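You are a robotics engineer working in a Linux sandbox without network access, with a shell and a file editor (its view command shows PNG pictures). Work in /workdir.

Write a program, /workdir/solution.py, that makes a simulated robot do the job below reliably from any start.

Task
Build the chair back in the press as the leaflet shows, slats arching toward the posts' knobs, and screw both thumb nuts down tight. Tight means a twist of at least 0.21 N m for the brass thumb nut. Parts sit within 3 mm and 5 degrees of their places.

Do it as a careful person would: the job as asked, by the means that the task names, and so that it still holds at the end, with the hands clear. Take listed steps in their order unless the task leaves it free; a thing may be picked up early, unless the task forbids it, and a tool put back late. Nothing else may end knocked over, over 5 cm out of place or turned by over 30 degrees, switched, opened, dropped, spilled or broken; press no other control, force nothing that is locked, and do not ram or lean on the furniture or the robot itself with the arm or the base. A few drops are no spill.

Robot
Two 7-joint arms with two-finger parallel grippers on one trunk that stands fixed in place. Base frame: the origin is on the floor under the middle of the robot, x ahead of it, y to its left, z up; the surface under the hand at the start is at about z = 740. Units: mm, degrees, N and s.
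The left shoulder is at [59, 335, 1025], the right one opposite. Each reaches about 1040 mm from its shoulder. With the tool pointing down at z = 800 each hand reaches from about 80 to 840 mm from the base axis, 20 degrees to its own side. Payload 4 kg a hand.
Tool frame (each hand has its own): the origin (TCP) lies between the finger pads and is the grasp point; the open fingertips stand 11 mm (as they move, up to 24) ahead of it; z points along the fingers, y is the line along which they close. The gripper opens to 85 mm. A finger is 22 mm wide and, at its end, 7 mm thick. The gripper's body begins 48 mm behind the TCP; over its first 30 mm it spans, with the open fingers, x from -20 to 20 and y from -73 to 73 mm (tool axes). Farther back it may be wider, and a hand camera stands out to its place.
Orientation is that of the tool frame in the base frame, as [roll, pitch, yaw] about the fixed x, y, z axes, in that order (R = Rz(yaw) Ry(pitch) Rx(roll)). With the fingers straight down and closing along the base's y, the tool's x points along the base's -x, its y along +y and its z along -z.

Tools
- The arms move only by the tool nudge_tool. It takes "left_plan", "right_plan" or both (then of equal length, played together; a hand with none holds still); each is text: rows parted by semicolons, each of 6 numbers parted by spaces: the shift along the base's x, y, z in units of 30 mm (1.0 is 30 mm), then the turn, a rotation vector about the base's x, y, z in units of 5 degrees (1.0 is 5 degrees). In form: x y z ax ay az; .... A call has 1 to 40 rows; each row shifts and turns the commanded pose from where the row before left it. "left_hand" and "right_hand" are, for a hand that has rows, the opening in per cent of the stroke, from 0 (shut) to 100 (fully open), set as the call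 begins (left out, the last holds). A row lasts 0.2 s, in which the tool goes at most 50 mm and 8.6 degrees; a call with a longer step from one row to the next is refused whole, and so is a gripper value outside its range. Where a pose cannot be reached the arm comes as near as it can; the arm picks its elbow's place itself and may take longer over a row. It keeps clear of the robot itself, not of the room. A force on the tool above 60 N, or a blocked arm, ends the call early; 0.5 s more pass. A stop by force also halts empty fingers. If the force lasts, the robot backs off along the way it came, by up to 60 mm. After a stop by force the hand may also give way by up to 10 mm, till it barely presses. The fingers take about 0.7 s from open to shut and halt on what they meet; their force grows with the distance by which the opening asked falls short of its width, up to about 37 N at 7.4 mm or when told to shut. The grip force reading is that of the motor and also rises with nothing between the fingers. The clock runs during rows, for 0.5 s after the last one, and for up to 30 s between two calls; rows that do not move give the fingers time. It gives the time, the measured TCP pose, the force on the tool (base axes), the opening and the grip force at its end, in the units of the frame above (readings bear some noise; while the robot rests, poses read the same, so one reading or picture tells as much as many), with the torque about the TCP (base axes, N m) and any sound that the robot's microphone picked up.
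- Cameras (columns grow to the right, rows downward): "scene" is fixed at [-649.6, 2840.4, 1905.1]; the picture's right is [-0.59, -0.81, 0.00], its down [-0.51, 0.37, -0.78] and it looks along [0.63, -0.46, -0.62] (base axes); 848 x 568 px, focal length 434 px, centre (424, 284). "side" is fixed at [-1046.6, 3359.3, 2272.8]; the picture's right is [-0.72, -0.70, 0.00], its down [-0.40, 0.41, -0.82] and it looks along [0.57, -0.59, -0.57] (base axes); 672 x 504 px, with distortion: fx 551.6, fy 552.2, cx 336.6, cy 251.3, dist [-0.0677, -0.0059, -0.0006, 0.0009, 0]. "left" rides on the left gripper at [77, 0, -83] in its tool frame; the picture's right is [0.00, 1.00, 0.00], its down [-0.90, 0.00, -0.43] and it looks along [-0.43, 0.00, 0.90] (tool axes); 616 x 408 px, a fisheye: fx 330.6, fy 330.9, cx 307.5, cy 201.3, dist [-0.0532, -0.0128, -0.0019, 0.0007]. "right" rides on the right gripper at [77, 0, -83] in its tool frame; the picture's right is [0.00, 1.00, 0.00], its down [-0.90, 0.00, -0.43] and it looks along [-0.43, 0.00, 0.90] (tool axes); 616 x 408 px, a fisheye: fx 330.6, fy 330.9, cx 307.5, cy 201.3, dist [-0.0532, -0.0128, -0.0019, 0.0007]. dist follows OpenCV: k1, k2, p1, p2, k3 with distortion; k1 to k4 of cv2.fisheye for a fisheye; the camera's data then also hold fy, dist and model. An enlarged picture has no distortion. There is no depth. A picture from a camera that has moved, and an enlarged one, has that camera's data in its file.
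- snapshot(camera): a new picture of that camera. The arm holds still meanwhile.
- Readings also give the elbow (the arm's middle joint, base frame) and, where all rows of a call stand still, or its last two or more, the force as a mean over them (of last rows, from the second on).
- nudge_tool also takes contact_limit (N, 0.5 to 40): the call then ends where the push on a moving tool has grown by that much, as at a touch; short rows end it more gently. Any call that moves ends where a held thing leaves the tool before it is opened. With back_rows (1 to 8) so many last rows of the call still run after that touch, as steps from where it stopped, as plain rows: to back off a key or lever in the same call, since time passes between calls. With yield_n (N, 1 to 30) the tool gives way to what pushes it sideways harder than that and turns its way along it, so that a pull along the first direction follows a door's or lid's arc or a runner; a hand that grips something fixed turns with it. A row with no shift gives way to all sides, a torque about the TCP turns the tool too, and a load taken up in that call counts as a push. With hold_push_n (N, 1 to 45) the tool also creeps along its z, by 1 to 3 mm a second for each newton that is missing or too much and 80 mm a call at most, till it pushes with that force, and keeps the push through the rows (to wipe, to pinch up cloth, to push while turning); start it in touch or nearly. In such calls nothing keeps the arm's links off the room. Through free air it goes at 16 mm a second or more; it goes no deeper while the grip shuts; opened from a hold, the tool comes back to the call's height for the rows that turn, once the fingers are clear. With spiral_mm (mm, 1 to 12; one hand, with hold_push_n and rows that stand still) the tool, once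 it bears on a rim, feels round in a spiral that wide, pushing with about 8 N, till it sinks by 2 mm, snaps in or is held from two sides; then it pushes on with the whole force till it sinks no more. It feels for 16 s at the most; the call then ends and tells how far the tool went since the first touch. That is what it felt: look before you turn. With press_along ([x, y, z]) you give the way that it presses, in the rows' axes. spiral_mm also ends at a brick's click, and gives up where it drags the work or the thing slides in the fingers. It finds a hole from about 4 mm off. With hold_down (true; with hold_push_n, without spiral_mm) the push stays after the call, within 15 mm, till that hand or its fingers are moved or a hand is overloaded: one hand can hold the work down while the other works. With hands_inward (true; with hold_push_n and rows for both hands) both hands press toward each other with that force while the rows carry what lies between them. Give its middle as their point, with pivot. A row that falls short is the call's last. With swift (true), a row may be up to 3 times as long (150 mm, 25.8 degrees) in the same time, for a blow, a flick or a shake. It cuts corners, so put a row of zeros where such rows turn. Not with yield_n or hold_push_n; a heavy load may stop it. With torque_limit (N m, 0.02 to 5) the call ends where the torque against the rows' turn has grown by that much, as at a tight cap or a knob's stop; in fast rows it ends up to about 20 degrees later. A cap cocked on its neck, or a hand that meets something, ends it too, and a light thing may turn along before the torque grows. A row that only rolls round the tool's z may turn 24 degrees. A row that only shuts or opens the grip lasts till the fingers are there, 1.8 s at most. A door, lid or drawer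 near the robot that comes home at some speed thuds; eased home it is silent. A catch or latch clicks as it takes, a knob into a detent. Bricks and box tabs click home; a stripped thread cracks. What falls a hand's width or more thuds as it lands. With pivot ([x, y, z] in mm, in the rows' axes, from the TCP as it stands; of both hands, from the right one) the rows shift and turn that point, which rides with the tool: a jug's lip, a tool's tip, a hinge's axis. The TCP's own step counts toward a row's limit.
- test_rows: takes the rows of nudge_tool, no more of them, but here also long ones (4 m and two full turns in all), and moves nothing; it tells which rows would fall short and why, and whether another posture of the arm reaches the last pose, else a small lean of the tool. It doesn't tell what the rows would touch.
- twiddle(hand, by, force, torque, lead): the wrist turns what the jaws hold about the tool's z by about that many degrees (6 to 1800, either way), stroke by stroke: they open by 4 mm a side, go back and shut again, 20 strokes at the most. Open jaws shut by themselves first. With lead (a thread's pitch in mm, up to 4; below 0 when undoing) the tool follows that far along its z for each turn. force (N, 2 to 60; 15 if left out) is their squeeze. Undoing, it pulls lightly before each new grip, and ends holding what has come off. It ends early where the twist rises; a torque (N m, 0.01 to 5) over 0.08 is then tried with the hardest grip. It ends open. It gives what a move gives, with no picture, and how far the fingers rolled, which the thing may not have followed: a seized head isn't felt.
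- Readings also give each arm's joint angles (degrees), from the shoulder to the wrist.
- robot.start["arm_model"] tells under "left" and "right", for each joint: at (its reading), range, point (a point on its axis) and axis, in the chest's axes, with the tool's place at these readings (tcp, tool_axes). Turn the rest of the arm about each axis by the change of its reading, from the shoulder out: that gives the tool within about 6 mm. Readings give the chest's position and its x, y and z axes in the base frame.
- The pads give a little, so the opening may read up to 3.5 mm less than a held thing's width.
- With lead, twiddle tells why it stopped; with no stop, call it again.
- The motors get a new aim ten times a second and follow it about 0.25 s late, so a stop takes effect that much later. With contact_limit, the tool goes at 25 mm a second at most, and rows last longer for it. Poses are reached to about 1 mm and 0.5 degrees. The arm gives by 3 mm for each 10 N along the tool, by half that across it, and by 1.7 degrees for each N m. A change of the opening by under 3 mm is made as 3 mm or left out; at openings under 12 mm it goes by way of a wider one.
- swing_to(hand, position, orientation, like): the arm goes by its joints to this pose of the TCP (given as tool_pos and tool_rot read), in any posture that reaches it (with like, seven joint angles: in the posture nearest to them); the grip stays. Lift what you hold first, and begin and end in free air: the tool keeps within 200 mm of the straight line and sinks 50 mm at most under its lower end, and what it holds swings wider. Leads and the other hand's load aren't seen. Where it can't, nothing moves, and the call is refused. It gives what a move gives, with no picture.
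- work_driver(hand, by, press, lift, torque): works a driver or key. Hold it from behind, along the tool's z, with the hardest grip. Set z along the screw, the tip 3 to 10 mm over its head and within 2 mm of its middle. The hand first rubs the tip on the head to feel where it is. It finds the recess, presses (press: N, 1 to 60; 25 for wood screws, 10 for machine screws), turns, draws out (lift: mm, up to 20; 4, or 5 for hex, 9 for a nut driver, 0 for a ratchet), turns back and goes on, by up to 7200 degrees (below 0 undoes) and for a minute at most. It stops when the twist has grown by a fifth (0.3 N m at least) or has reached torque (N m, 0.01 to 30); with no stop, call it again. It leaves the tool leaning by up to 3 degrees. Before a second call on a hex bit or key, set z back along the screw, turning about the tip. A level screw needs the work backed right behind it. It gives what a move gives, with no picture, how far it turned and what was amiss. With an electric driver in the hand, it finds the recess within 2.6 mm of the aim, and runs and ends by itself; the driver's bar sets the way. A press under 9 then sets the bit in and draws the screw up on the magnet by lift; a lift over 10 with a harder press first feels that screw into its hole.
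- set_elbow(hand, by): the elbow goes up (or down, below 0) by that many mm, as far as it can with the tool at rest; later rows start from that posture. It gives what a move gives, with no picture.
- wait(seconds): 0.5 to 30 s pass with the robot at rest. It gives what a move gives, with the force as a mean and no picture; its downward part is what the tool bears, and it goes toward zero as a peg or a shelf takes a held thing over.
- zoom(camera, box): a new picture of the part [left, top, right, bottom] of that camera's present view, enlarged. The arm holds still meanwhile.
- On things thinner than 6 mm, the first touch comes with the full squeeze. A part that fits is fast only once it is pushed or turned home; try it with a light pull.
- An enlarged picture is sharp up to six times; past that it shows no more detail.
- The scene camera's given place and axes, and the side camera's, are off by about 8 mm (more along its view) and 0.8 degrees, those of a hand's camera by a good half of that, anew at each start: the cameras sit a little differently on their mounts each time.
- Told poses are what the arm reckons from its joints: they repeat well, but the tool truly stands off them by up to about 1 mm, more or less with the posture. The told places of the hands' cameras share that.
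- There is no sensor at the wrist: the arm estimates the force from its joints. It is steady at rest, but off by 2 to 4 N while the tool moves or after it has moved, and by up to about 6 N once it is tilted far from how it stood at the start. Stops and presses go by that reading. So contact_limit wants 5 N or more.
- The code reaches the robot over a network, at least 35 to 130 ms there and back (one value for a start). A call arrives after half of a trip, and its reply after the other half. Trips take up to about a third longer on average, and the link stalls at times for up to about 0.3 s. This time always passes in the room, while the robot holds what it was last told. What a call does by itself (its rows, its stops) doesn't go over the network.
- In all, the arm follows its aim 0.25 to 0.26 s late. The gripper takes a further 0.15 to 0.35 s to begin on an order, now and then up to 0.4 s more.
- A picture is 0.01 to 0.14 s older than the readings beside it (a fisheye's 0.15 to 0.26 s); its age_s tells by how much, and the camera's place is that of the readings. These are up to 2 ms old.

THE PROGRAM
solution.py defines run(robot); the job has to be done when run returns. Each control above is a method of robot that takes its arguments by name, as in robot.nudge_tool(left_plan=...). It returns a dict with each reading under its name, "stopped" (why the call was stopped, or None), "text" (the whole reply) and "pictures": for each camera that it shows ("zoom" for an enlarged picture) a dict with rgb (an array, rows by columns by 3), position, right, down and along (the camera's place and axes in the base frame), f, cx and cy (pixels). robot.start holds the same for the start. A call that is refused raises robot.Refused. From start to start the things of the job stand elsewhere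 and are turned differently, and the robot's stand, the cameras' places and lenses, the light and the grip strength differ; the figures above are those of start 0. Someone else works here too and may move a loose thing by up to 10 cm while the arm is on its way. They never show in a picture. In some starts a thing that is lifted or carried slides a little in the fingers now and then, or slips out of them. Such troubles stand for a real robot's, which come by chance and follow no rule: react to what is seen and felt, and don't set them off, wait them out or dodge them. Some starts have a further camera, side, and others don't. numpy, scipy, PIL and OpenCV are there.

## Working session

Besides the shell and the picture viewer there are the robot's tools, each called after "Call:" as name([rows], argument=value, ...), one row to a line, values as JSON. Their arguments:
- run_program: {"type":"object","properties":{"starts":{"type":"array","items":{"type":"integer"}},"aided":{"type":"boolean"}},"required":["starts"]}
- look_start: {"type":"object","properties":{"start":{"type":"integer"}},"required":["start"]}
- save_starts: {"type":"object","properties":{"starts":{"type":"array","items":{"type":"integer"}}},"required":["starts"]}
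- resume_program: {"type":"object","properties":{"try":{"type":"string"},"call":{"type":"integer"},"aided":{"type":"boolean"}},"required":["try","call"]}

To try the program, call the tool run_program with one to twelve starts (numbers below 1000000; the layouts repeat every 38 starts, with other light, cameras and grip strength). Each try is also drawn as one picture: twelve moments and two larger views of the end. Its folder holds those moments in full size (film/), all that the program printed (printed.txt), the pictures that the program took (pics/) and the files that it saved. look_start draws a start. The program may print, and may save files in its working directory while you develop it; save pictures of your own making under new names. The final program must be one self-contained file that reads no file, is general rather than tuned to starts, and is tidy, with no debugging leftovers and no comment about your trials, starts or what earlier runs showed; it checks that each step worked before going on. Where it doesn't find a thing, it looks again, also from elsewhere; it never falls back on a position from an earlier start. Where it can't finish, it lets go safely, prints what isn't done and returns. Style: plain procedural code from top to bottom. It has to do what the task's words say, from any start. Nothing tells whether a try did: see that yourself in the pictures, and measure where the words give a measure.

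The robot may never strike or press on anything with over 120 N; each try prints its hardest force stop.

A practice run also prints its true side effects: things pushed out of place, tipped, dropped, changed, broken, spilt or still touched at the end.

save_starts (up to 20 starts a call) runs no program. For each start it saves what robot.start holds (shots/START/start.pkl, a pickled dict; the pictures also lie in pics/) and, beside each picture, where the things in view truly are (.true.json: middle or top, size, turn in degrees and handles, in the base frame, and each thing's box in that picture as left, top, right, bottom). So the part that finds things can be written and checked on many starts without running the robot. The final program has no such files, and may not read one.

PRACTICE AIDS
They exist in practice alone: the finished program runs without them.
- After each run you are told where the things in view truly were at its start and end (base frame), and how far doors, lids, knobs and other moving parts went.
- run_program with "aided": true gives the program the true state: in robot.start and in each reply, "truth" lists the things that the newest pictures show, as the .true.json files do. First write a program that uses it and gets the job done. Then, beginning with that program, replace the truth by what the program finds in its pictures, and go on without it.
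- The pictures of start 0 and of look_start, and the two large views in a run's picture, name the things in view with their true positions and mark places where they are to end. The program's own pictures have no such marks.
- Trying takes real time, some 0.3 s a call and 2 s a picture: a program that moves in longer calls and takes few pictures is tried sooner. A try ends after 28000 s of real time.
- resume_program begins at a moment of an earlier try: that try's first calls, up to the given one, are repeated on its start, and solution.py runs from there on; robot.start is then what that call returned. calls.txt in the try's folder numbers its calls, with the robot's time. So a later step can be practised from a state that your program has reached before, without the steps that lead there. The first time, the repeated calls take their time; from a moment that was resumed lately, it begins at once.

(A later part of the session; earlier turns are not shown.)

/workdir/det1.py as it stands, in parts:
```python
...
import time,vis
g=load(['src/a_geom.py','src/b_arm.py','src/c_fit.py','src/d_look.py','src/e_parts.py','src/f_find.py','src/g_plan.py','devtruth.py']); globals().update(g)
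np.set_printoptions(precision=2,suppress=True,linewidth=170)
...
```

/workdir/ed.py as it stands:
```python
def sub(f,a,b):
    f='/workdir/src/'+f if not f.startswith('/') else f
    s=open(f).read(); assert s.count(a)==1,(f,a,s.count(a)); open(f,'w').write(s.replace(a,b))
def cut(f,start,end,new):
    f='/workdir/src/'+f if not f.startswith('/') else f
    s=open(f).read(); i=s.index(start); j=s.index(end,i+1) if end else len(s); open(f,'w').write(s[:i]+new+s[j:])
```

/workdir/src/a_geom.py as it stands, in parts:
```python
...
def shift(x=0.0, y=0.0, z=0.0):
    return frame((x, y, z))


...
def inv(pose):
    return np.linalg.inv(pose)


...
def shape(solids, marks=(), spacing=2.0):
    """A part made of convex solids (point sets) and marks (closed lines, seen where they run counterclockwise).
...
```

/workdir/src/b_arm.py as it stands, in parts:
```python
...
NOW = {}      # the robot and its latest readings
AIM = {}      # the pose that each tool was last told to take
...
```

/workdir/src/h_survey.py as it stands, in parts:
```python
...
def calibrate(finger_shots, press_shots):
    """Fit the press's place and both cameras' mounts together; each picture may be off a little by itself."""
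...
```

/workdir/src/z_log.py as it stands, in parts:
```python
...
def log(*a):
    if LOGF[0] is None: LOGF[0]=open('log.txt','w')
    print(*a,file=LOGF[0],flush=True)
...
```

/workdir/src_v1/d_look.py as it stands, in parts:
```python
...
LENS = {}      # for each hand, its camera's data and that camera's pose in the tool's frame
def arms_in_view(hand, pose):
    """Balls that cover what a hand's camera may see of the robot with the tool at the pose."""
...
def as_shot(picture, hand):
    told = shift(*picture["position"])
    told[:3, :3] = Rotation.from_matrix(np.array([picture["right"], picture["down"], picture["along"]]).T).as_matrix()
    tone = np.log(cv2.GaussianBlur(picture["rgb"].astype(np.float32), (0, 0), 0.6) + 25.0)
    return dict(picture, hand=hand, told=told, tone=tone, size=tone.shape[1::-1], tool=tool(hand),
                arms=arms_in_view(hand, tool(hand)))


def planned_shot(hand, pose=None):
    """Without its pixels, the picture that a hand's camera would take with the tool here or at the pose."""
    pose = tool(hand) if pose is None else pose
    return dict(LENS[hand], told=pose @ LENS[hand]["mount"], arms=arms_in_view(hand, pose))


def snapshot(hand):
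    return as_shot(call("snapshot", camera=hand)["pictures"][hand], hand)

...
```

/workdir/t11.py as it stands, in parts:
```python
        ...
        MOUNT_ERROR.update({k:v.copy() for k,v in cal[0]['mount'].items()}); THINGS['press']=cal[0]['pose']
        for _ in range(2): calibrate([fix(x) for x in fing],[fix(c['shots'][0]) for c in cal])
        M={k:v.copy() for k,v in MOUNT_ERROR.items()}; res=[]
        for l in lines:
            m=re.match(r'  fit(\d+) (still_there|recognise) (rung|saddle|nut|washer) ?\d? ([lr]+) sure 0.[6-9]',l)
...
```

```bash
cd /workdir; cat src/h_survey.py src/k_run.py src/z_log.py
```

```text
# ---------------------------------------------------------------- the survey

WAYS = np.eye(6)
BENCH = (280, -600), (950, 560)
VIEWS = [("left", (-280, 40, 200, 480), (-0.35, -0.1, 1)), ("right", (-300, -40, -260, 260), (-0.1, -0.1, 1)),
         ("right", (-330, 110, -470, -170), (-0.25, 0.25, 1)), ("right", (-40, 150, -450, 0), (-0.2, 0, 1)),
         ("left", (-330, -40, -150, 400), (0, 0.3, 1)), ("left", (-100, 150, 0, 500), (-0.3, 0, 1))]
RIDERS = {f"{kind} {k}": ("rack", shift(x, 55 * (k - 1), 78)) for kind, x in (("rung", -32.8), ("slat", 32.8)) for k in range(3)}
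RIDERS.update({f"washer {k}": ("rest", shift(70 * k - 35, 0, 16.5)) for k in range(2)})      # what stands on what
NAMES = ["rack", "bar", "post 0", "post 1", "rest", "saddle 0", "saddle 1", "nut 0", "nut 1", *RIDERS]
LAST_SEEN = {}      # name -> the last pose of a thing that went astray
FALLEN = set()      # the kinds of parts that may lie upset, or on other things


def hand_for(y):
    return "left" if y > 0 else "right"


def close_up(hand, name, pose):
    return enlarge(hand, in_sight(hand, part_of(name), pose, things_but(name)))


def on_table(spread, angle):
    """The ways in which a thing that stands on something level may be off."""
    return WAYS[[0, 1, 5]] * np.array([[spread], [spread], [angle]])


def across_view(shot, point, spread):
    """The two shifts that a picture shows well."""
    ray = unit(point - camera_of(shot)[:3, 3])
    aside = unit(np.cross(ray, camera_of(shot)[:3, 1]))
    return np.c_[[aside, np.cross(ray, aside)], np.zeros((2, 3))] * spread


def centre_camera(hand, shots, spread):
    """Find where a camera sits on its mount from pictures of its own open fingers."""
    axes = (shots[0]["tool"] @ LENS[hand]["mount"])[:3, :3].T
    bare = [dict(shot, arms=shot["arms"][:0]) for shot in shots]
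    pose = fit(PARTS["fingers"], shots[0]["tool"], bare, np.c_[axes, np.zeros((3, 3))] * np.array(spread)[:, None])[0]
    MOUNT_ERROR[hand][:3] += axes @ (shots[0]["tool"] - pose)[:3, 3]


def calibrate(finger_shots, press_shots):
    """Fit the press's place and both cameras' mounts together; each picture may be off a little by itself."""
    press = THINGS["press"]
    slips = [fit(PARTS["press"], press, [shot], across_view(shot, press[:3, 3], 9), scanned=2)[0] - press
             for shot in press_shots]
    state = np.r_[MOUNT_ERROR["right"], MOUNT_ERROR["left"], np.zeros(3), np.array(slips)[:, :3, 3].ravel()]
    spread = np.r_[np.tile([6, 6, 6, 0.5, 0.5, 0.5], 2), 30, 30, 5, np.full(3 * len(slips), 0.4)]
    for width in (1.5, 1.0, 0.7, 0.5, 0.4, 0.3):
        normal, pull = np.diag(1 / spread ** 2), -state / spread ** 2
        for k, shot in enumerate(press_shots + finger_shots):
            mount = 6 * HANDS.index(shot["hand"])
            if k < len(slips):
                thing, pose = PARTS["press"], nudged(press, state[12:15] @ on_table(1, 1) + state[15 + 3 * k:][:3] @ WAYS[:3])
                ways = zip([12, 13, 14, *range(15 + 3 * k, 18 + 3 * k)], WAYS[[0, 1, 5, 0, 1, 2]])
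            else:
                thing, pose, ways, shot = PARTS["fingers"], shot["tool"], [], dict(shot, arms=shot["arms"][:0])
            profile = edge_profiles(thing, pose, shot, (), 4.0)
            if profile:
                slope = np.zeros((len(profile["local"]), len(state)))
                for column, way in ways:
                    slope[:, column] = offsets_of(profile, nudged(pose, 0.01 * way)) * 100
                for column, way in enumerate(WAYS, mount):
                    slope[:, column] = offsets_of(profile, pose, MOUNT_ERROR[shot["hand"]] + 0.01 * way) * 100
                way, weight = pull_of(profile, np.zeros(len(slope)), width * (1 if k < len(slips) else 0.4))
                normal, pull = normal + slope.T @ (slope * weight[:, None]), pull + slope.T @ (way * weight)
        state = state + np.linalg.solve(normal, pull)
        MOUNT_ERROR.update(right=state[:6], left=state[6:12])
    THINGS["press"] = nudged(press, state[12:15] @ on_table(1, 1))


def find_press():
    """Find the press, and learn from it and from the fingers how the cameras truly sit."""
    wide, fingers = [], []
    for hand in HANDS:
        shot = as_shot(NOW["robot"].start["pictures"][hand], hand)
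        AIM[hand], LENS[hand] = tool(hand), dict(shot, mount=inv(tool(hand)) @ shot["told"])
        centre_camera(hand, [shot], (9, 9, 14))
        points = PARTS["fingers"]["points"]
        close = [zoomed for side in (1, -1) for zoomed in enlarge(hand, apply(tool(hand), points[points[:, 1] * side > 0]), 4)]
        centre_camera(hand, close, (2.5, 2.5, 4))
        wide, fingers = wide + [shot], fingers + close
    THINGS["press"] = spot("press", wide, *BENCH, [], 1)[0][1]
    for _ in range(4):
        guess, close = THINGS["press"], []
        for hand, toward in itertools.product(HANDS, ((-0.5, 0.6, 1), (-0.3, -0.1, 1))):
            half = apply(guess, box(-40, 40, -60 * SIDE[hand], 270 * SIDE[hand], 0, 30))
            if look_at(hand, half, np.multiply(toward, (1, SIDE[hand], 1)), 360):
                wide.append(snapshot(hand))
                close += enlarge(hand, half)
        score, THINGS["press"] = spot("press", wide, *BENCH, [], 1)[0]
        if close and score > 0.55 and size(gap(guess, THINGS["press"])[:3]) < 25:
            calibrate(fingers, close)
            corners = apply(THINGS["press"], [(45, -480, 0), (280, 180, 0)])[:, :2]
            THINGS["leaflet"] = spot("leaflet", wide, *corners, things_but(), 1)[0][1]
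            return
        wide = wide[-4:]
    raise Trouble("did not find the press")


def loaded(name):
    """A thing's shape together with the parts that still ride on it."""
    riders = [(part_of(rider), pose) for rider, (carrier, pose) in RIDERS.items() if carrier == name]
    return joined([(part_of(name), np.eye(4))] + riders)


def riders_of(name):
    return [rider for rider, (carrier, _) in RIDERS.items() if carrier == name]


def note(name, pose):
    THINGS[name] = pose
    THINGS.update({rider: pose @ RIDERS[rider][1] for rider in riders_of(name)})


def forget(name):
    for each in [name] + riders_of(name):
        LAST_SEEN[each] = THINGS.pop(each)


def missing():
    return [name for name in NAMES if name not in THINGS and name not in RIDERS]


def vacant(place):
    """Whether a place lies on the bench and is not taken by anything known."""
    x, y, _ = apply(inv(THINGS["press"]), place[:3, 3])
    taken = [(at @ pose, half) for thing, at in things_but() for pose, half in thing["blocks"]]
    return -345 < x < 260 and y > -490 and room_for(place[None, None, :3, 3], np.zeros(1), taken)[0] > 8


def dark_holes(pose, shots):
    """How many of a post's six holes show darker than the wood on either side of them."""
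    points = apply(pose, [[(x + step, 0, 13.5) for step in (0, -22, 22)] for x in RUNG_HOLES + SLAT_SLOTS])
    dark = np.zeros(len(points), bool)
    for shot in shots:
        seen = in_picture(shot, points).all(axis=1)
        columns, rows = project(shot, points[seen]).round().astype(int).transpose(2, 0, 1)
        tone = shot["tone"][rows, columns].mean(axis=2)
        dark[seen] |= tone[:, 0] < tone[:, 1:].min(axis=1) - 0.3
    return dark.sum()


def recognise(hand, name, place):
    """The pose of a thing whose outline seems to lie at a place, if a closer look bears that out."""
    thing, whole = loaded(name), planned_shot(hand)
    points = np.vstack([apply(place @ way, thing["points"][::7]) for way in LYING[kind_of(name)]])
    if (in_picture(whole, points) & ~behind(points, camera_of(whole)[:3, 3], whole["arms"])).mean() < 0.9:
        return None
    shots, ways = enlarge(hand, points), on_table(6, min(15, 1.5 * OUTLINES[kind_of(name)].step))
    fits = [fit(thing, place @ way, shots, ways, things_but()) for way in LYING[kind_of(name)]]
    if kind_of(name) == "post":
        fits = [(pose @ turn(x=180), sure, evidence + 100) if dark_holes(pose @ turn(x=180), shots) > 3 else (pose, sure, evidence)
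                for pose, sure, evidence in fits]
    pose, sure, _ = max(fits, key=lambda result: result[2])
    return pose if sure > SURE else None


def survey():
    """Find the things that are laid out as usual, from one viewpoint after another, first round where they were."""
    views = [(hand, apply(THINGS["press"], box(*area, 0, 0)), toward, 480) for hand, area, toward in VIEWS] * 3
    for x, y in [LAST_SEEN[name][:2, 3] for name in missing() if name in LAST_SEEN][:1]:
        views.insert(0, (hand_for(y), box(-110, 110, -110, 110, 0, 0) + (x, y, TABLE), (-0.2, 0, 1), 400))
    shots = []
    for count, (hand, points, toward, distance) in enumerate(views):
        names = [name for name in missing() if kind_of(name) in set(LYING) - FALLEN]
        if not names:
            return
        if count > len(VIEWS):
            toward = toward + CHANCE.normal(0, 0.35, 3) * (1, 1, 0)
            park(OTHER[hand])
        if not look_at(hand, points, toward, distance):
            continue
        shots = shots[-2:] + [snapshot(hand)]
        low, high = points.min(axis=0)[:2] - 200, points.max(axis=0)[:2] + 200
        for kind in dict.fromkeys(kind_of(name) for name in names):
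            wanted = [name for name in names if kind_of(name) == kind]
            if kind in ("rest", "saddle", "nut") and count < len(VIEWS) and {"bar", "post 0", "post 1"} & set(missing()):
                break
            for score, place in spot(kind, shots, low, high, things_but(), len(wanted) + 1):
                pose = recognise(hand, wanted[0], place) if wanted and score > 0.4 and vacant(place) else None
                if pose is not None:
                    note(wanted.pop(0), pose)


def look_for(name, pose, shots):
    """A part's pose in the pictures, if it is seen at about the given one; else None."""
    def ways(spread):
        return WAYS * np.array([[4], [4], [spread]] + [[min(8, 200 / span_of(name))]] * 3)

    pose, sure, _ = fit_near_or_far(part_of(name), pose, shots, ways, things_but(name))
    return pose if sure > SURE else None


def glimpse(hand, name, place):
    """The evidence for a fallen part at a place in a closer picture, its pose for each way to lie, and that picture."""
    thing, poses = part_of(name), [place @ way for way in ways_of(name)]
    shots = enlarge(hand, np.vstack([apply(pose, thing["points"][::7]) for pose in poses]), 12)
    fits = [fit(thing, pose, shots, on_table(6, min(15, 2 * OUTLINES[kind_of(name)].step))) for pose in poses]
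    return max(evidence for _, _, evidence in fits), [pose for pose, _, _ in fits], shots


def examine(hand, name, place, poses, shots):
    """Look at a glimpsed part from another side, which tells how high and how tilted it lies; its pose, or None."""
    thing, ray = part_of(name), unit(camera_of(shots[0])[:3, 3] - place[:3, 3])
    points = np.vstack([apply(shift(*rise * ray) @ pose, thing["points"][::15]) for pose in poses for rise in (0, 30)])
    sides = place[:3, :3] @ ring(1, 1, sides=8).T
    for side in sorted(sides.T, key=lambda side: unit(side) @ ray + abs(side @ place[:3, 0]) / 4 + side[0] / 5):
        if look_at(hand, points, side, 280) and unit(camera_of(planned_shot(hand))[:3, 3] - place[:3, 3]) @ ray < 0.87:
            break
    shots, results = shots + enlarge(hand, points), []
    along = unit(place[:3, 0] - (place[:3, 0] @ ray) * ray)
    axes = np.array([along, np.cross(ray, along), ray])
    shifts, turns = np.c_[axes, np.zeros((3, 3))], np.c_[np.zeros((3, 3)), axes]
    tilt = min(25, 1500 / span_of(name))
    for flat in poses:
        pose = fit(thing, shift(*15 * ray) @ flat, shots, [20 * shifts[2], tilt * turns[1], 25 * turns[0]])[0]
        fine = np.vstack([4 * shifts[:2], tilt / 4 * turns[1:], 2 * shifts[2], 6 * turns[0]])
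        pose, sure, evidence = fit(thing, pose, shots, fine, things_but())
        lowest = apply(pose, thing["points"])[:, 2].min()
        lies_flat = pose[2, 3] < flat[2, 3] + 4
        results.append((evidence, sure > SURE and lowest > TABLE - 7, flat if lies_flat else pose))
    _, good, pose = max(results, key=lambda result: result[0])
    return pose if good else None


def hunt(name):
    """Find a part that may have fallen: where it was last seen, then farther and farther round that place."""
    last = LAST_SEEN.get(name, THINGS["press"])
    below = np.r_[last[:2, 3], TABLE]
    middles = apply(THINGS["press"], [(x, y, 0) for x in (-260, -100, 60) for y in range(-380, 521, 225)])
    middles = sorted(middles, key=lambda middle: size(middle - below))
    for count, middle in enumerate([below] * 3 + middles * 2):
        hand = hand_for(middle[1] + CHANCE.normal(0, 100))
        toward = (-0.2, 0, 1) + CHANCE.normal(0, 0.3 * (count > 0), 3) * (1, 1, 0)
        points = middle + box(-90, 90, -130, 130, 0, 0)
        if count < 3:
            points = np.vstack([points, last[:3, 3]])
        if not (park(OTHER[hand]) and look_at(hand, points, toward, 400)):
            continue
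        pose = look_for(name, last, close_up(hand, name, last)) if count < 3 and name in LAST_SEEN else None
        places = [] if pose is not None else spot(kind_of(name), [snapshot(hand)], middle[:2] - (200, 280),
                                                  middle[:2] + (200, 280), things_but(), 4, fallen=True)
        glimpses = [(place, *glimpse(hand, name, place)) for score, place in places if score > 0.4]
        for place, evidence, poses, shots in sorted(glimpses, key=lambda result: -result[1]):
            if pose is None and evidence > 10:
                pose = examine(hand, name, place, poses, shots)
        if pose is not None:
            return note(name, pose)
    raise Trouble(f"did not find a {kind_of(name)}")


def search():
    """Find all things whose places are not known."""
    survey()
    for name in missing():
        if kind_of(name) not in UPSET:
            raise Trouble(f"did not find the {kind_of(name)} that holds small parts")
        hunt(name)
# ---------------------------------------------------------------- the job

# A step: its title in the leaflet, the kind of part and its place on the press; the last descent into that place and
# the radius of the circles on the way in; the kinds of things that the part is lined up by, and within what radius;
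# how far it falls when let go; whether what has been built is looked over first.
Step = namedtuple("Step", "title kind place descent wobble marks radius fall after_audit", defaults=(0, False))
LOWER, CHAIR = shift(0, -7, 42) @ turn(z=-90), ("press", "post", "rung", "slat")
STEPS = [
    Step("the lower post", "post", LOWER, 33, 0, CHAIR, 150),
    *(Step("the rungs", "rung", LOWER @ shift(x, 0, 69), 20, 1.5, ("post",), 45) for x in RUNG_HOLES[::-1]),
    *(Step("the slats", "slat", LOWER @ shift(x, 0, 69), 20, 1.5, ("post",), 45) for x in SLAT_SLOTS[::-1]),
    Step("the upper post", "post", LOWER @ shift(z=138) @ turn(x=180), 21, 0, CHAIR, 150, after_audit=True),
    *(Step("the saddles", "saddle", shift(0, y, 194) @ turn(z=90), 18, 0, CHAIR[1:], 70) for y in CRADLES[::-1]),
    Step("the bar", "bar", shift(z=216) @ turn(z=90), 48, 0.8, ("press",), 260, after_audit=True),
    *(Step("the washers", "washer", shift(0, y, 227.5), 18, 0.7, ("press",), 18, fall=10.5) for y in RODS[::-1]),
    *(Step("the thumb nuts", "nut", shift(0, y, NUT_START), 18, 0.7, ("press",), 18) for y in RODS[::-1])]


def build():
    """Go through the leaflet's steps in their order; what is done already is passed over."""
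    if "leaflet" not in THINGS:
        find_press()
    for step in STEPS:
        for _ in range(8):
            if not part_at(step):
                search()
                if step.after_audit:
                    audit("left")
                install(step)
        if not part_at(step):
            raise Trouble(f"the {step.kind} did not stay in its place")
        if step.kind == "nut":
            screw(part_at(step), tighten=False)
    for step in (STEPS[-1], STEPS[-2], STEPS[-1]):
        screw(part_at(step), tighten=True)
    audit("left")


def run(robot):
    NOW.update(robot.start, robot=robot)
    mishaps = []
    while len(mishaps) < 20 and mishaps.count(mishaps[-1] if mishaps else None) < 4:
        try:
            build()
            print("The chair back is in the press and both thumb nuts are tight.")
            break
        except Trouble as trouble:
            mishaps.append((len(BUILT), str(trouble)))
            if HELD:
                free_hand()
    else:
        left = dict.fromkeys(step.title for step in STEPS if not part_at(step))
        print(f"Not done: {', '.join([*left, 'tightening the nuts'])} ({mishaps[-1][1]}).")
    if "press" in THINGS:
        for hand in HANDS:
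            park(hand)
# ---- dev logging
import pickle, time, traceback
np.set_printoptions(precision=2, suppress=True, linewidth=200)
LOGF=[None]; NCALL=[0]; NFIT=[0]; TRUE={}; T0=time.time()
def log(*a):
    if LOGF[0] is None: LOGF[0]=open('log.txt','w')
    print(*a,file=LOGF[0],flush=True)
def ps(p): return '(%.1f %.1f %.1f y%.1f t%.1f)'%(*p[:3,3],yaw_of(p),tilt_of(p))
_call = call
def call(control, **a):
    try: r = _call(control, **a)
    except NOW['robot'].Refused as e:
        log('   REFUSED',control,e,{k:np.round(v).tolist() for k,v in a.items() if k in('position','orientation','like','box')}); raise
    NCALL[0]+=1
    h = a.get('hand') or ('left' if 'left_plan' in a else 'right' if 'right_plan' in a else None)
    if h:
        opts={k:v for k,v in a.items() if k not in ('hand','left_plan','right_plan','position','orientation','like')}
        ex=[l for l in r['text'].split('\n') if l and not l.startswith(('left_','right_','clock','chest','left joints','right joints','stops so','hardest press'))]
        log('   #%d %.0fs %s %s'%(NCALL[0],r['clock'],control[:5],h[0]), r[h+'_tool_pos'], r[h+'_tool_rot'], 'F', r[h+'_force'], 'T',r[h+'_ft_torque'],'w', r[h+'_gripper_width'], 'J', [int(v) for v in r[h+'_joint angles']], {k:(round(v,2) if isinstance(v,float) else v) for k,v in opts.items()} or '', ('STOP ' if r['stopped'] else '')+' | '.join(ex)[:300])
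    return r
_as_shot=as_shot
def as_shot(picture,hand):
    s=_as_shot(picture,hand); s['call']=NCALL[0]; s['truth']=NOW.get('truth'); return s
KINDS={'ash chair post':'post','short oak rung':'rung','arched cherry slat':'slat','walnut saddle block':'saddle','press bar':'bar','steel washer':'washer','brass thumb nut':'nut','parts block':'rack','washer rest':'rest'}
def nearest_truth(pose,shots,kind=None):
    best=None
    for s in shots:
        for t in s.get('truth') or []:
            if kind and KINDS.get(t['name'])!=kind: continue
            c=pose[:3,3]+(6.3*pose[:3,0] if 'slat' in t['name'] else 0); d=c-t['centre']
            if best is None or size(d)<best[0]: best=(size(d),d,t)
    return '' if best is None or best[0]>150 else 'true %s d%s y%s t%s'%(KINDS.get(best[2]['name'],best[2]['name']),best[1].round(1),best[2]['yaw'],best[2]['tilt'])
_fit=fit
def fit(part,pose,shots,free,others=(),scanned=3):
    import sys
    t=time.time(); r=_fit(part,pose,shots,free,others,scanned); f=sys._getframe(1)
    while f.f_code.co_name.startswith('<') or f.f_code.co_name=='fit_near_or_far': f=f.f_back
    name=f.f_locals.get('each') or f.f_locals.get('name') or ''; NFIT[0]+=1
    log('  fit%d %s %s %s sure %.2f ev %.0f moved %s -> %s %s [%.1fs]'%(NFIT[0],f.f_code.co_name,name,''.join(s['hand'][0] for s in shots),r[1],r[2],gap(pose,r[0]).round(1),ps(r[0]),nearest_truth(r[0],shots,kind_of(name)) if name and f.f_code.co_name!='bearings' else '',time.time()-t))
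    for s in shots:
        if not s.get('saved'):
            pickle.dump({k:v for k,v in s.items() if k!='tone'},open('shot%d%s.pkl'%(s['call'],s['hand'][0]),'wb')); s['saved']=1
    key=lambda p: next((k for k,v in PARTS.items() if v is p),None) or {k:v for k,v in p.items()}
    pickle.dump(dict(part=key(part),pose=pose,shots=[('%d%s'%(s['call'],s['hand'][0]),s['told'],s['arms']) for s in shots],free=free,others=[(key(p),q) for p,q in others],scanned=scanned,result=r,mount={k:v.copy() for k,v in MOUNT_ERROR.items()}),open('fit%d.pkl'%NFIT[0],'wb'))
    return r
def traced(name,show=lambda a,r:''):
    fn=globals()[name]
    def wrap(*a,**k):
        t=time.time()
        try: r=fn(*a,**k)
        except Trouble as e:
            log('  !! %s raised %r'%(name,e)); raise
        log(' %s %s [%.1fs]'%(name,show(a,r),time.time()-t)); return r
    globals()[name]=wrap
traced('spot',lambda a,r:a[0]+' '+' '.join('%.2f(%d %d %d)'%(s,*p[:2,3],yaw_of(p)) for s,p in r))
traced('calibrate',lambda a,r:'%s %s %s'%(ps(THINGS['press']),MOUNT_ERROR['right'],MOUNT_ERROR['left']))
traced('choose_grasp',lambda a,r:a[0]+(' none' if r is None else ' %s cost %.1f w%g/%g/%g pick %s place %s'%(r['hand'],r['cost'],r['width'],r['pick width'],r['place width'],ps(r['pick']@turn(x=180)),ps(r['goal']@inv(r['held'])@turn(x=180)))))
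traced('look_at',lambda a,r:'%s %s cost %.1f'%(a[0],r,view_cost(a[0],tool(a[0])[None],a[1],np.array(a[2],float),a[3])[0]))
traced('route',lambda a,r:'%s %s'%(a[0],None if r is None else len(r)))
traced('plan_drag',lambda a,r:'%s %s %s'%(r[0],ps(r[1][1]),r[2])); traced('go',lambda a,r:a[0]); traced('search'); traced('take'); traced('put'); traced('free_hand'); traced('set_down'); traced('audit'); traced('hunt',lambda a,r:ps(THINGS[a[0]])); traced('examine',lambda a,r:'none' if r is None else ps(r)); traced('plan_stopover',lambda a,r:'none' if r is None else ps(r['goal'])); traced('build')
traced('sits',lambda a,r:'%s %s %s'%(a[0],r,gap(a[2],a[1]).round(1)))
traced('plan_strokes',lambda a,r:str(r)); traced('measure_nut',lambda a,r:'sunk %.2f'%a[1]['sunk']); traced('stroke',lambda a,r:'%s %s'%(a[2],r)); traced('screw')
def save_state():
    state=dict(THINGS=THINGS,BUILT={n:[k for k,s in enumerate(STEPS) if s is t][0] for n,t in BUILT.items()},RIDERS=RIDERS,MOUNT_ERROR=MOUNT_ERROR,AIM=AIM,LAST_SEEN=LAST_SEEN,FALLEN=FALLEN,TURNING=TURNING,LENS={h:{k:v for k,v in l.items() if k not in('rgb','tone','truth')} for h,l in LENS.items()},NOW={k:v for k,v in NOW.items() if k not in('robot','pictures','truth')})
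    pickle.dump(state,open('state%d.pkl'%NCALL[0],'wb'))
_search=search
def search():
    save_state()
    log('=== %d built, at call %d clock %.0f real %.0f missing %s'%(len(BUILT),NCALL[0],NOW['clock'],time.time()-T0,missing()))
    if len(BUILT)>=STOP_AFTER: raise SystemExit
    return _search()
_swing=swing
def swing(hand,goal):
    r=_swing(hand,goal)
    if not r: log('  SWING OFF',hand,goal.round(),joints(hand).round())
    return r
STOP_AFTER=99
_run=run
def run(robot):
    try: _run(robot)
    except SystemExit: pass
    except Exception: log(traceback.format_exc()); print(traceback.format_exc()[-600:])
    log('=== end clock %.0f real %.0f'%(NOW['clock'],time.time()-T0))
```

```bash
cd /workdir; cat src/i_carry.py src/j_screw.py
```

```text
# ---------------------------------------------------------------- taking a part

BUILT = {}      # name -> step, for the parts that are in their places
HELD = {}       # the plan for the part that is in a hand
PEEK = 25.0     # how far above the start of its last descent a part is held while it is measured


def far_end(name, pose, hand):
    """The end of a long part that this hand's camera should watch: the lower one, or that on its side."""
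    points = apply(pose, part_of(name)["points"])
    return points[np.argmax(0.2 * SIDE[hand] * points[:, 1] - points[:, 2])]


def watch(hand, point, toward, others):
    return look_at(hand, point + box(-40, 40, -60, 60, -30, 50), np.multiply(toward, (1, SIDE[hand], 1)), 330, others)


def still_there(name, hands):
    """Measure a loose part's pose anew from close by; tells whether it was found where it was.

    Of two hands, the first one sees an end of the part and the second is about to take it."""
    for hand in hands:
        for each in [RIDERS[name][0], name] if name in RIDERS else [name]:
            thing, others = loaded(each), things_but(each, *riders_of(each))
            if each not in RIDERS:
                shots = enlarge(hand, in_sight(hand, thing, THINGS[each], others))
            spread = 1.5 if each in RIDERS else 6
            ways = on_table(spread, min(15, 50 * spread / span_of(each)))
            pose, sure, _ = fit(thing, THINGS[each], shots, ways, others)
            if sure < SURE - 0.07:
                forget(each)
                RIDERS.pop(each, None)
                return False
            note(each, pose)
    return True


def plan_drag(name):
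    """The hand, the tool's pose on a part's top and the shift that bring the part where there is more room."""
    thing, pose, blocks = part_of(name), THINGS[name], blocks_but(name)
    points = apply(pose, thing["points"][::3])
    top, rim = np.r_[pose[:2, 3], points[:, 2].max()], points[points[:, 2] > TABLE + 2.5]
    shifts, walls = np.vstack([ring(length, 0) for length in (15, 28)]), blocks[1:]
    spare = np.array([room_for(rim + share * shifts[:, None], np.zeros(len(rim)), walls)
                      for share in (0, 0.15, 0.4, 0.7, 1)])
    middle = apply(THINGS["press"], (-190, 0, 0))[:2]
    worth = np.minimum(spare[-1], 45) - np.linalg.norm(top[:2] + shifts[:, :2] - middle, axis=1) / 4
    worth[spare.min(axis=0) < min(spare[0, 0] - 0.3, 3)] = -np.inf
    step, options = shifts[np.argmax(worth)], []
    for hand, heading, pitch in itertools.product(HANDS, range(-180, 180, 15), (0, 10, 20, 30, 40)):
        touch = aim(top, heading, pitch) @ shift(x=10 * (pitch > 0), z=-fingertip(0))
        poses = np.array([shift(*share * step) @ touch for share in (0, 0.5, 1)] + [touch @ shift(z=-BACK_OFF)])
        if np.isfinite(worth.max()) and 270 < stretch(hand, poses).min() and stretch(hand, poses).max() < 725:
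            cost = pitch / 10 - min(hand_room(shift(z=8) @ poses, 0, walls).min(), 10) + facing(hand, poses)[0]
            options.append((cost + max(0, -SIDE[hand] * top[1]) / 100, hand, poses[0]))
    for _, hand, touch in sorted(options, key=lambda option: option[0])[:25]:
        path = [touch @ shift(z=-BACK_OFF), shift(z=8) @ touch, shift(*step + 8 * UP) @ touch]
        if np.isfinite(best_track(hand, path, 0, blocks)[0]):
            return hand, path, step
    raise Trouble(f"found no way to take a {kind_of(name)}")


def drag(name):
    """Draw a part that cannot be gripped where it lies into the open, with the fingertips pressed on its top."""
    hand, path, step = plan_drag(name)
    go(hand, path, 0, name)
    grip(hand, 0)
    move(hand, path[1:2], 80)
    move(hand, [shift(z=-12) @ AIM[hand]], 10, contact_limit=5)
    move(hand, [], rest=3, hold_push_n=8, press_along=[0, 0, -1])
    move(hand, [shift(*step) @ AIM[hand]], 20, hold_push_n=8, press_along=[0, 0, -1])
    AIM[hand] = tool(hand)
    move(hand, [shift(z=15) @ AIM[hand], shift(z=15) @ AIM[hand] @ shift(z=-BACK_OFF)], 100)
    forget(name)


def take(plan):
    """Pick up a part as planned."""
    name, hand = plan["name"], plan["hand"]
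    before, hands, thing = THINGS[name], [hand], part_of(name)
    track = go(hand, pick_path(plan["pick"]), plan["pick width"], name)
    if span_of(name) > 100 and watch(OTHER[hand], far_end(name, before, OTHER[hand]), (0, 0.5, 1), track[::2]):
        hands.insert(0, OTHER[hand])
    grip(hand, plan["pick width"])
    if not still_there(name, hands):
        raise Trouble(f"the {kind_of(name)} is not where it was")
    thin = apply(before, thing["points"])[:, 2].max() < TABLE + 8
    pick = shift(z=-1.5 * thin) @ THINGS[name] @ inv(before) @ plan["pick"]
    move_exactly(hand, pick @ shift(z=-45), 50)
    blocked = move(hand, [AIM[hand] @ shift(z=45)], 25, contact_limit=10) and size(gap(tool(hand), pick)[:3]) > 2.5
    if not blocked:
        grip(hand, 0)
    if blocked or not -4 < opening(hand) - plan["width"] < 2.5:
        grip(hand, plan["pick width"])
        move(hand, [AIM[hand] @ shift(z=-BACK_OFF)], 100)
        for each in set(NAMES) & set(THINGS) - set(BUILT) - set(RIDERS):
            if size(gap(THINGS[each], before)[:3]) < 200:
                forget(each)
        raise Trouble(f"could not get hold of the {kind_of(name)}")
    LOAD[hand] = np.c_[apply(plan["held"], thing["balls"][:, :3]), thing["balls"][:, 3]]
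    HELD.update(plan, origin=THINGS[name])
    RIDERS.pop(name, None)
    forget(name)
    move(hand, [shift(z=LIFT) @ AIM[hand]], 80)
    keep_hold()


def holding():
    return opening(HELD["hand"]) > HELD["width"] - 4.5


def keep_hold():
    if not holding():
        raise Trouble(f"the {kind_of(HELD['name'])} slipped out of the fingers")


# ---------------------------------------------------------------- putting a part in its place


def landmarks(step, point):
    """The edges of what has been built, round a point, by which a step's part is lined up."""
    return joined([(part_of(name), shift(*-point) @ THINGS[name])
                   for name in ["press", *BUILT] if kind_of(name) in step.marks], step.radius)


def peeks(step, hover, point):
    """Tool poses above the hover pose, those first from which the part in the hand hides least of its place."""
    hand, name = HELD["hand"], HELD["name"]
    poses = np.array([shift(*offset) @ hover for offset in [PEEK * UP, *ring(32, PEEK, sides=8)]])
    marks, blocks = landmarks(step, point), blocks_but()
    seen = [len(in_sight(hand, marks, shift(*point), things_but() + [(part_of(name), pose @ HELD["held"])], pose))
            for pose in poses] * np.r_[1.2, np.ones(8)]
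    spare = np.minimum(room_for(carried(poses, LOAD[hand]), LOAD[hand][:, 3], blocks),
                       hand_room(poses, opening(hand), blocks))
    return [poses[k] for k in np.argsort(-seen) if spare[k] > min(10, spare[0] - 1)]


def bearings(step, hand, point):
    """How far the things round a point stand off their places as a hand's camera sees them, and its pictures."""
    held = part_of(HELD["name"]), tool(HELD["hand"]) @ HELD["held"]
    marks, others = landmarks(step, point), things_but() + [held]
    own = in_sight(hand, *held, things_but())
    own = own[np.linalg.norm(own - point, axis=1) < 190]
    shots = enlarge(hand, np.vstack([in_sight(hand, marks, shift(*point), others), own]))
    ways = WAYS[[0, 1, 2, 5]] * np.array([[4], [4], [1], [0.5]])
    found, sure, evidence = fit(marks, shift(*point), shots, ways, others, scanned=2)
    if step.kind == "saddle":
        found[1, 3] = point[1]
    return found @ shift(*-point) if sure > SURE - 0.07 and evidence > 5 else np.eye(4), shots


def measure_hold(shots):
    """Fit the held part to the pictures, and note how it sits in the hand; tells whether that could be made out."""
    hand, name = HELD["hand"], HELD["name"]
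    pose, (x, y, z) = tool(hand) @ HELD["held"], tool(hand)[:3, :3].T

    def ways(slide):
        spins = min(3 * slide, 100 * slide / span_of(name)) * y, 0.6 * x, 0.6 * z
        turns = [np.r_[np.cross(np.radians(spin), pose[:3, 3] - tool(hand)[:3, 3]), spin] for spin in spins]
        return [np.r_[slide * x, 0, 0, 0], np.r_[slide * z, 0, 0, 0], *turns, np.r_[0.5 * y, 0, 0, 0]]

    found, sure, _ = fit_near_or_far(part_of(name), pose, shots, ways, things_but())
    if sure > SURE - 0.12:
        HELD["held"] = inv(tool(hand)) @ found
    return sure > SURE - 0.12


def pictures_of(name, pose, eyes):
    """Pictures of a part; `eyes` gives for each hand the point to look round and the correction of its camera."""
    shots = []
    for hand, (point, correction) in eyes.items():
        points = in_sight(hand, part_of(name), inv(correction) @ pose, things_but(name))
        shots += [dict(shot, told=correction @ shot["told"])
                  for shot in enlarge(hand, points[np.linalg.norm(points - point, axis=1) < 190])]
    return shots


def sits(name, pose, goal, sideways):
    """Whether a part is down at its goal, the right way round, and no more than so far to the side."""
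    step = min((gap(goal, each) for each in pose @ part_of(name)["alike"]), key=lambda step: size(step[3:]))
    across = np.ptp(apply(goal, part_of(name)["points"])[:, :2], axis=0)
    rise = step[2] + np.radians(np.abs(step[4:2:-1]) @ across / 2)
    return -7 < rise < 5 and size(step[:2]) < sideways and size(step[3:5]) < 8 and abs(step[5]) < 20


def sink(hand, descent, wobble, force):
    """Lower the tool; past the mouth of a hole it goes round in small circles, or a tenon would stick on the chamfer."""
    top, rows = AIM[hand], np.arange(36 if wobble else 0)
    radii = np.minimum(wobble, 0.4 * np.minimum(rows + 1, rows[::-1]))
    circles = [shift(radius * np.cos(k * np.pi / 3), radius * np.sin(k * np.pi / 3), -4 - 7 * (k + 1) / 36) @ top
               for k, radius in enumerate(radii)]
    move(hand, [shift(z=-4) @ top, *circles, shift(z=-descent - 2) @ top], 25, rest=1, contact_limit=force)


def line_up(step, goal, attempt):
    """Bring the held part over its goal and measure both; gives where the goal is seen, and the cameras that watch."""
    hand, other, name = HELD["hand"], OTHER[HELD["hand"]], HELD["name"]
    point = np.r_[goal[:2, 3], apply(goal, part_of(name)["points"])[:, 2].min()]
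    way, width, blocks = place_path(goal @ inv(HELD["held"]), step.descent), HELD["place width"], blocks_but()
    spots = [pose for pose in peeks(step, way[0], point) if np.isfinite(best_track(hand, [pose] + way, width, blocks)[0])]
    peek = spots[attempt % len(spots)] if spots else way[0]
    if attempt and can_follow(hand, [peek] + way, width, blocks):
        move(hand, [peek], 80, rest=1)
        track = joints(hand)[None]
    else:
        track = go(hand, [peek] + way, width, name)
    keep_hold()
    if attempt and step.after_audit:
        audit(other)
    end = far_end(name, goal, other)
    own = unit((camera_of(planned_shot(hand))[:3, 3] - end) * (1, SIDE[other], 0))
    sides = sorted(ring(1, 0.75)[8:14], key=lambda side: abs(own @ side) + abs(side.sum() - 0.75) / 3)
    watched = span_of(name) > 50 and any(watch(other, end, side, track[::2]) for side in np.roll(sides, -attempt, 0)[::2])
    offset, shots = bearings(step, hand, point)
    eyes = {hand: (point, np.eye(4))}
    if watched:
        theirs, more = bearings(step, other, end)
        eyes[other] = end, offset @ inv(theirs)
        shots += [dict(shot, told=eyes[other][1] @ shot["told"]) for shot in more]
    return measure_hold(shots), offset, eyes


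def put(step):
    """Lower the held part into its place, lined up by what the cameras see, and let go of it there."""
    hand, name, goal = HELD["hand"], HELD["name"], HELD["goal"]
    for attempt in range(5):
        measured, offset, eyes = line_up(step, goal, attempt)
        if measured or attempt > 1:
            hover = shift(z=step.descent) @ offset @ goal @ inv(HELD["held"])
            move_exactly(hand, hover, span_of(name))
            sink(hand, step.descent, step.wobble, 9 + 2 * attempt)
            if not holding():
                break
            measure_hold(pictures_of(name, tool(hand) @ HELD["held"], eyes))
            if sits(name, tool(hand) @ HELD["held"], offset @ goal, 6):
                break
            move(hand, [shift(z=hover[2, 3] - AIM[hand][2, 3]) @ AIM[hand]], 50)
    else:
        raise Trouble(f"the {kind_of(name)} would not go into its place")
    let_go(HELD["place width"])
    LAST_SEEN[name] = goal = shift(z=-step.fall) @ goal
    pose = look_for(name, offset @ goal, pictures_of(name, offset @ goal, eyes))
    if pose is not None and sits(name, pose, offset @ goal, 4):
        THINGS[name], BUILT[name] = goal, step
    else:
        FALLEN.add(step.kind)


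def let_go(width):
    hand = HELD["hand"]
    grip(hand, width)
    LOAD[hand] = NOTHING
    HELD.clear()
    move(hand, [AIM[hand] @ shift(z=-BACK_OFF)], 100, rest=1)


def set_down(goal, width):
    """Lay the held part down at a pose on the table, or stand it where it stood."""
    hand, name = HELD["hand"], HELD["name"]
    pose = goal @ inv(HELD["held"])
    go(hand, place_path(pose, LIFT), width, name)
    keep_hold()
    move_exactly(hand, shift(z=20) @ pose, span_of(name))
    sink(hand, 22, 1.5 * (goal[2, 3] > TABLE + 50), 6)
    THINGS[name] = goal
    let_go(width)


def free_hand():
    """After a mishap, put the held part back, or note where it fell."""
    hand, name = HELD["hand"], HELD["name"]
    try:
        keep_hold()
        move(hand, [shift(z=LIFT) @ AIM[hand]], 80)
        set_down(HELD["origin"], HELD["pick width"])
    except Trouble:
        if holding():
            move(hand, [shift(z=TABLE - AIM[hand][2, 3]) @ AIM[hand]], 25, contact_limit=6)
        pose = tool(hand) @ HELD["held"]
        if size(gap(pose, HELD["origin"])[:3]) > LIFT + 5:
            LAST_SEEN[name] = pose
        FALLEN.add(kind_of(name))
        let_go(HELD["pick width"])


def audit(hand):
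    """Look over the chair's parts that have been placed; one that is not seen in its place counts as astray."""
    names = [name for name in BUILT if kind_of(name) in ("post", "rung", "slat", "saddle")]
    points = apply(THINGS["press"], box(-15, 15, -200, 180, 30, 200))
    for toward in ((-1, 0.25 * SIDE[hand], 0.7), (-1, -0.3 * SIDE[hand], 1.2)):
        if names and look_at(hand, points, toward, 400):
            poses = [look_for(name, THINGS[name], close_up(hand, name, THINGS[name])) for name in names]
            names = [name for name, pose in zip(names, poses) if pose is None or not sits(name, pose, THINGS[name], 6)]
    for name in names:
        FALLEN.add(BUILT.pop(name).kind)
        forget(name)
    if names:
        raise Trouble(f"a {kind_of(names[0])} is not in its place")


def part_at(step):
    return next((name for name, each in BUILT.items() if each is step), None)


def install(step):
    """Put a part in a step's place, or else bring one to where it can be taken there from."""
    place, drop = THINGS["press"] @ step.place, step.descent + PEEK
    goal, names = shift(z=step.fall) @ place, [name for name in NAMES if kind_of(name) == step.kind and name not in BUILT]
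    names = [name for name in names if size(gap(place, THINGS[name])[:3]) < 30] or names
    if sits(names[0], THINGS[names[0]], place, 5):
        alike = place @ part_of(names[0])["alike"]
        THINGS[names[0]] = min(alike, key=lambda pose: size(gap(pose, THINGS[names[0]])[3:]))
        BUILT[names[0]] = step
        return
    plans = [choose_grasp(name, THINGS[name], goal, drop, part_of(name)["grasps"]) for name in names]
    plans = [plan for plan in plans if plan] or [plan_move(name, THINGS[name], goal, drop) for name in names]
    if any(plans):
        take(min(filter(None, plans), key=lambda plan: plan["cost"]))
        return put(step)
    name = names[CHANCE.integers(len(names))]
    plan = plan_stopover(name, goal, drop)
    if plan:
        take(plan)
        set_down(plan["goal"], plan["place width"])
    elif THINGS[name][2, 3] < TABLE + 16:
        drag(name)
    else:
        raise Trouble(f"found no way to take a {step.kind} to its place")
# ---------------------------------------------------------------- screwing a nut down

PITCH, NUT_START, NUT_SEAT = 1.25, 243.4, 236.3      # the thread, and a nut's height before and after
NUT_GRIP, NUT_OPEN = 31.0, 42.0
TURNING = {}      # name -> how a nut is turned, and how far it has sunk


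def stroke_poses(point, pitch, headings):
    hold = shift(x=5 * np.sin(np.radians(pitch)), z=5 - fingertip(NUT_GRIP))
    return [aim(point + 1.5 * UP, heading, pitch) @ hold for heading in headings]


def stroke_path(point, pitch, first, sweep):
    poses = stroke_poses(point, pitch, np.arange(first, first - sweep - 1, -15))
    return [poses[0] @ shift(z=-BACK_OFF)] + poses


def plan_strokes(name):
    """The hand, its lean, its first heading and the sweep by which a nut is best turned."""
    point, blocks, options = THINGS[name][:3, 3], blocks_but(name), []
    for hand, *stroke in itertools.product(HANDS, (0, 15, 30, 45), range(-180, 180, 30), (180, 120, 90, 60)):
        poses = np.array(stroke_path(point, *stroke))
        reach = stretch(hand, poses)
        if 262 < reach.min() and reach.max() < 729:
            options.append((360 / stroke[2] + stroke[0] / 30 + max(0, reach.max() - 660) / 25 + facing(hand, poses).mean()
                            + max(0, -SIDE[hand] * point[1]) / 100, hand, stroke))
    best = (np.inf,)
    for rough, hand, stroke in sorted(options):
        if rough + 1.5 > best[0]:
            break
        best = min(best, (rough + best_track(hand, stroke_path(point, *stroke), NUT_OPEN, blocks)[0], hand, stroke))
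    if not np.isfinite(best[0]):
        raise Trouble("found no way to turn a nut")
    return {"hand": best[1], "stroke": best[2], "sunk": 0.0}


def measure_nut(name, plan):
    """Note where the nut is, and how far it has sunk since it was first seen from this pose of the hand."""
    hand = plan["hand"]
    ways = np.vstack([across_view(planned_shot(hand), THINGS[name][:3, 3], 3), WAYS[5] * 15, WAYS[2] * 5])
    pose, sure, _ = fit(PARTS["nut"], THINGS[name], close_up(hand, name, THINGS[name]), ways, things_but(name))
    if sure < SURE - 0.12:
        raise Trouble("a nut is not on its rod")
    THINGS[name] = pose
    plan["sunk"] = plan.setdefault("top", pose[2, 3]) - pose[2, 3]


def slips(hand, poses):
    """Turn on in small steps; tells whether the nut stood against a hard twist while the jaws rode over a corner."""
    widths, twists = [], []
    for pose in poses:
        move(hand, [pose])
        widths.append(opening(hand))
        twists.append(NOW[hand + "_ft_torque"][2])
    rise, fall = (widths - np.minimum.accumulate(widths)).max(), (np.maximum.accumulate(widths) - widths).max()
    return min(rise, fall) >= 0.35 and np.ptp(twists) >= 0.25


def stroke(name, plan, feel):
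    """One stroke with the jaws shut and back with them open; with `feel`, tells whether the nut is tight."""
    hand, (pitch, first, sweep), point = plan["hand"], plan["stroke"], THINGS[name][:3, 3]
    sinking = PITCH * sweep / 360
    forth = stroke_poses(point - sinking * UP, pitch, np.linspace(first, first - sweep, int(sweep / 8.5) + 2))
    grip(hand, 0)
    if not -4 < opening(hand) - NUT_GRIP < 2.5:
        grip(hand, NUT_OPEN)
        raise Trouble("could not get hold of a nut")
    tight = False
    if feel:
        move(hand, stroke_poses(point, pitch, np.linspace(first, first - sweep + 48, int(sweep / 8.5) + 2))[1:])
        tight = slips(hand, stroke_poses(point, pitch, np.linspace(first - sweep + 42, first - sweep, 8)))
    else:
        move(hand, forth[1:], rest=1)
    grip(hand, NUT_OPEN)
    move(hand, forth[-2::-1], rest=1)
    THINGS[name] = shift(z=-sinking * (not tight)) @ THINGS[name]
    return tight


def approach_nut(name, plan):
    hand = plan["hand"]
    path = stroke_path(THINGS[name][:3, 3], *plan["stroke"])
    go(hand, path, NUT_OPEN, name)
    grip(hand, NUT_OPEN)
    if move(hand, [path[1]], 25, rest=1, contact_limit=10):
        raise Trouble("the fingers met something at a nut")


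def screw(name, tighten):
    """Turn a nut down to just above its seat, or on until it is tight."""
    plan = TURNING.get(name) or TURNING.setdefault(name, plan_strokes(name))
    hand, (_, _, sweep), depth = plan["hand"], plan["stroke"], NUT_START - NUT_SEAT
    if plan["sunk"] > depth - 1.5 and not tighten:
        return
    approach_nut(name, plan)
    try:
        for _ in range(16):
            measure_nut(name, plan)
            strokes = int((depth - 0.5 - plan["sunk"]) / PITCH * 360 / sweep)
            if strokes < 1 and not tighten:
                return
            for _ in range(int(np.clip(strokes, 1, 720 // sweep))):
                if not can_follow(hand, stroke_path(THINGS[name][:3, 3], *plan["stroke"])[1:], NUT_OPEN, blocks_but(name)):
                    move(hand, [AIM[hand] @ shift(z=-BACK_OFF)], 100)
                    approach_nut(name, plan)
                if stroke(name, plan, strokes < 1):
                    return
        raise Trouble("a nut did not come down tight")
    finally:
        grip(hand, NUT_OPEN)
        move(hand, [AIM[hand] @ shift(z=-BACK_OFF)], 100)
```

```bash
cd /workdir; rm -rf src_bak2; cp -r src src_bak2; cat > /tmp/p1.py <<'EOF'
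from ed import *
# 1. camera pose from the tool's pose
sub('d_look.py','''    told = shift(*picture["position"])
    told[:3, :3] = Rotation.from_matrix(np.array([picture["right"], picture["down"], picture["along"]]).T).as_matrix()
    tone = np.log(cv2.GaussianBlur(picture["rgb"].astype(np.float32), (0, 0), 0.6) + 25.0)
    return dict(picture, hand=hand, told=told, tone=tone, size=tone.shape[1::-1], tool=tool(hand),
                arms=arms_in_view(hand, tool(hand)))
''','''    tone = np.log(cv2.GaussianBlur(picture["rgb"].astype(np.float32), (0, 0), 0.6) + 25.0)
    return dict(picture, hand=hand, told=tool(hand) @ LENS[hand]["mount"], tone=tone, size=tone.shape[1::-1],
                tool=tool(hand), arms=arms_in_view(hand, tool(hand)))


def first_shot(hand):
    """The picture that a hand's camera took at the start, which also tells its lens and its mount."""
    picture = NOW["robot"].start["pictures"][hand]
    told = shift(*picture["position"])
    told[:3, :3] = Rotation.from_matrix(np.c_[picture["right"], picture["down"], picture["along"]]).as_matrix()
    LENS[hand] = dict(picture, hand=hand, size=picture["rgb"].shape[1::-1], mount=inv(tool(hand)) @ told)
    return as_shot(picture, hand)
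''')
sub('h_survey.py','''        shot = as_shot(NOW["robot"].start["pictures"][hand], hand)
        AIM[hand], LENS[hand] = tool(hand), dict(shot, mount=inv(tool(hand)) @ shot["told"])
''','''        AIM[hand], shot = tool(hand), first_shot(hand)
''')
sub('h_survey.py','''            calibrate(fingers, close)
''','''            for _ in range(2):
                calibrate(fingers, close)
''')
EOF
python3 /tmp/p1.py; grep -n "slipped" runs/03[0-6]_start*/log.txt | cut -c1-150; for r in "030 11" "030 8" "031 42" "031 44" "031 47" "031 50" "036 71"; do set -- $r; f=runs/$1_start$2/log.txt; echo == $r; grep -n "heard\|left the tool\|leaves" $f | head -4 | cut -c1-330; done
```

```text
runs/036_start65/log.txt:723:  !! put raised Trouble('the bar slipped out of the fingers')
runs/036_start65/log.txt:724:  !! build raised Trouble('the bar slipped out of the fingers')
== 030 11
617:   #412 548s swing l [653.0, -38.0, 1007.2] [-175.3, -30.6, -75.3] F [-0.9, 0.2, -0.5] T [-0.17, 0.01, -0.04] w 0.0 J [24, 39, 3, 64, -28, 56, 63]  STOP heard: thud | stopped (left hand): the held thing left the tool; the commanded pose is now the measured one
618:  !! go raised Trouble('stopped (left hand): the held thing left the tool; the commanded pose is now the measured one')
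619:  !! put raised Trouble('stopped (left hand): the held thing left the tool; the commanded pose is now the measured one')
== 030 8
== 031 42
256:   #165 198s swing l [582.5, 391.6, 1073.7] [178.3, -34.1, 22.9] F [-0.9, 0.8, 1.0] T [0.13, 0.03, -0.41] w 0.0 J [14, 8, 18, 102, 11, 37, -27]  STOP heard: thud | stopped (left hand): the held thing left the tool; the commanded pose is now the measured one
257:  !! go raised Trouble('stopped (left hand): the held thing left the tool; the commanded pose is now the measured one')
258:  !! put raised Trouble('stopped (left hand): the held thing left the tool; the commanded pose is now the measured one')
== 031 44
559:   #365 456s swing r [543.3, -46.1, 839.1] [177.2, 30.1, -92.9] F [0.1, 0.5, 1.6] T [-0.06, -0.03, 0.09] w 0.0 J [14, 43, 0, 92, -43, 46, -75]  STOP stopped (right hand): the held thing left the tool; the commanded pose is now the measured one
560:  !! go raised Trouble('stopped (right hand): the held thing left the tool; the commanded pose is now the measured one')
561:  !! put raised Trouble('stopped (right hand): the held thing left the tool; the commanded pose is now the measured one')
== 031 47
== 031 50
472:   #315 422s swing r [468.5, -341.7, 827.9] [-180.0, -18.2, -94.0] F [0.0, 1.6, -0.9] T [-0.26, 0.14, -0.1] w 6.4 J [35, 37, 35, 110, -4, 41, -95]  STOP stopped (right hand): the held thing left the tool; the commanded pose is now the measured one
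473:  !! go raised Trouble('stopped (right hand): the held thing left the tool; the commanded pose is now the measured one')
474:  !! put raised Trouble('stopped (right hand): the held thing left the tool; the commanded pose is now the measured one')
547:   #363 489s swing r [450.7, -427.3, 808.3] [-179.0, -16.5, -95.6] F [0.0, -0.8, -2.4] T [0.04, 0.01, -0.07] w 31.6 J [42, 54, 71, 117, -50, 46, -41]  STOP stopped (right hand): the held thing left the tool; the commanded pose is now the measured one
== 036 71
686:   #413 566s swing r [536.7, -160.1, 910.2] [175.0, -47.1, 89.5] F [0.7, 2.8, -2.3] T [-0.17, 0.02, 0.19] w 0.0 J [-21, 39, -21, 103, -47, 48, 127]  STOP stopped (right hand): the held thing left the tool; the commanded pose is now the measured one
687:  !! go raised Trouble('stopped (right hand): the held thing left the tool; the commanded pose is now the measured one')
688:  !! put raised Trouble('stopped (right hand): the held thing left the tool; the commanded pose is now the measured one')
689:  !! build raised Trouble('stopped (right hand): the held thing left the tool; the commanded pose is now the measured one')
```

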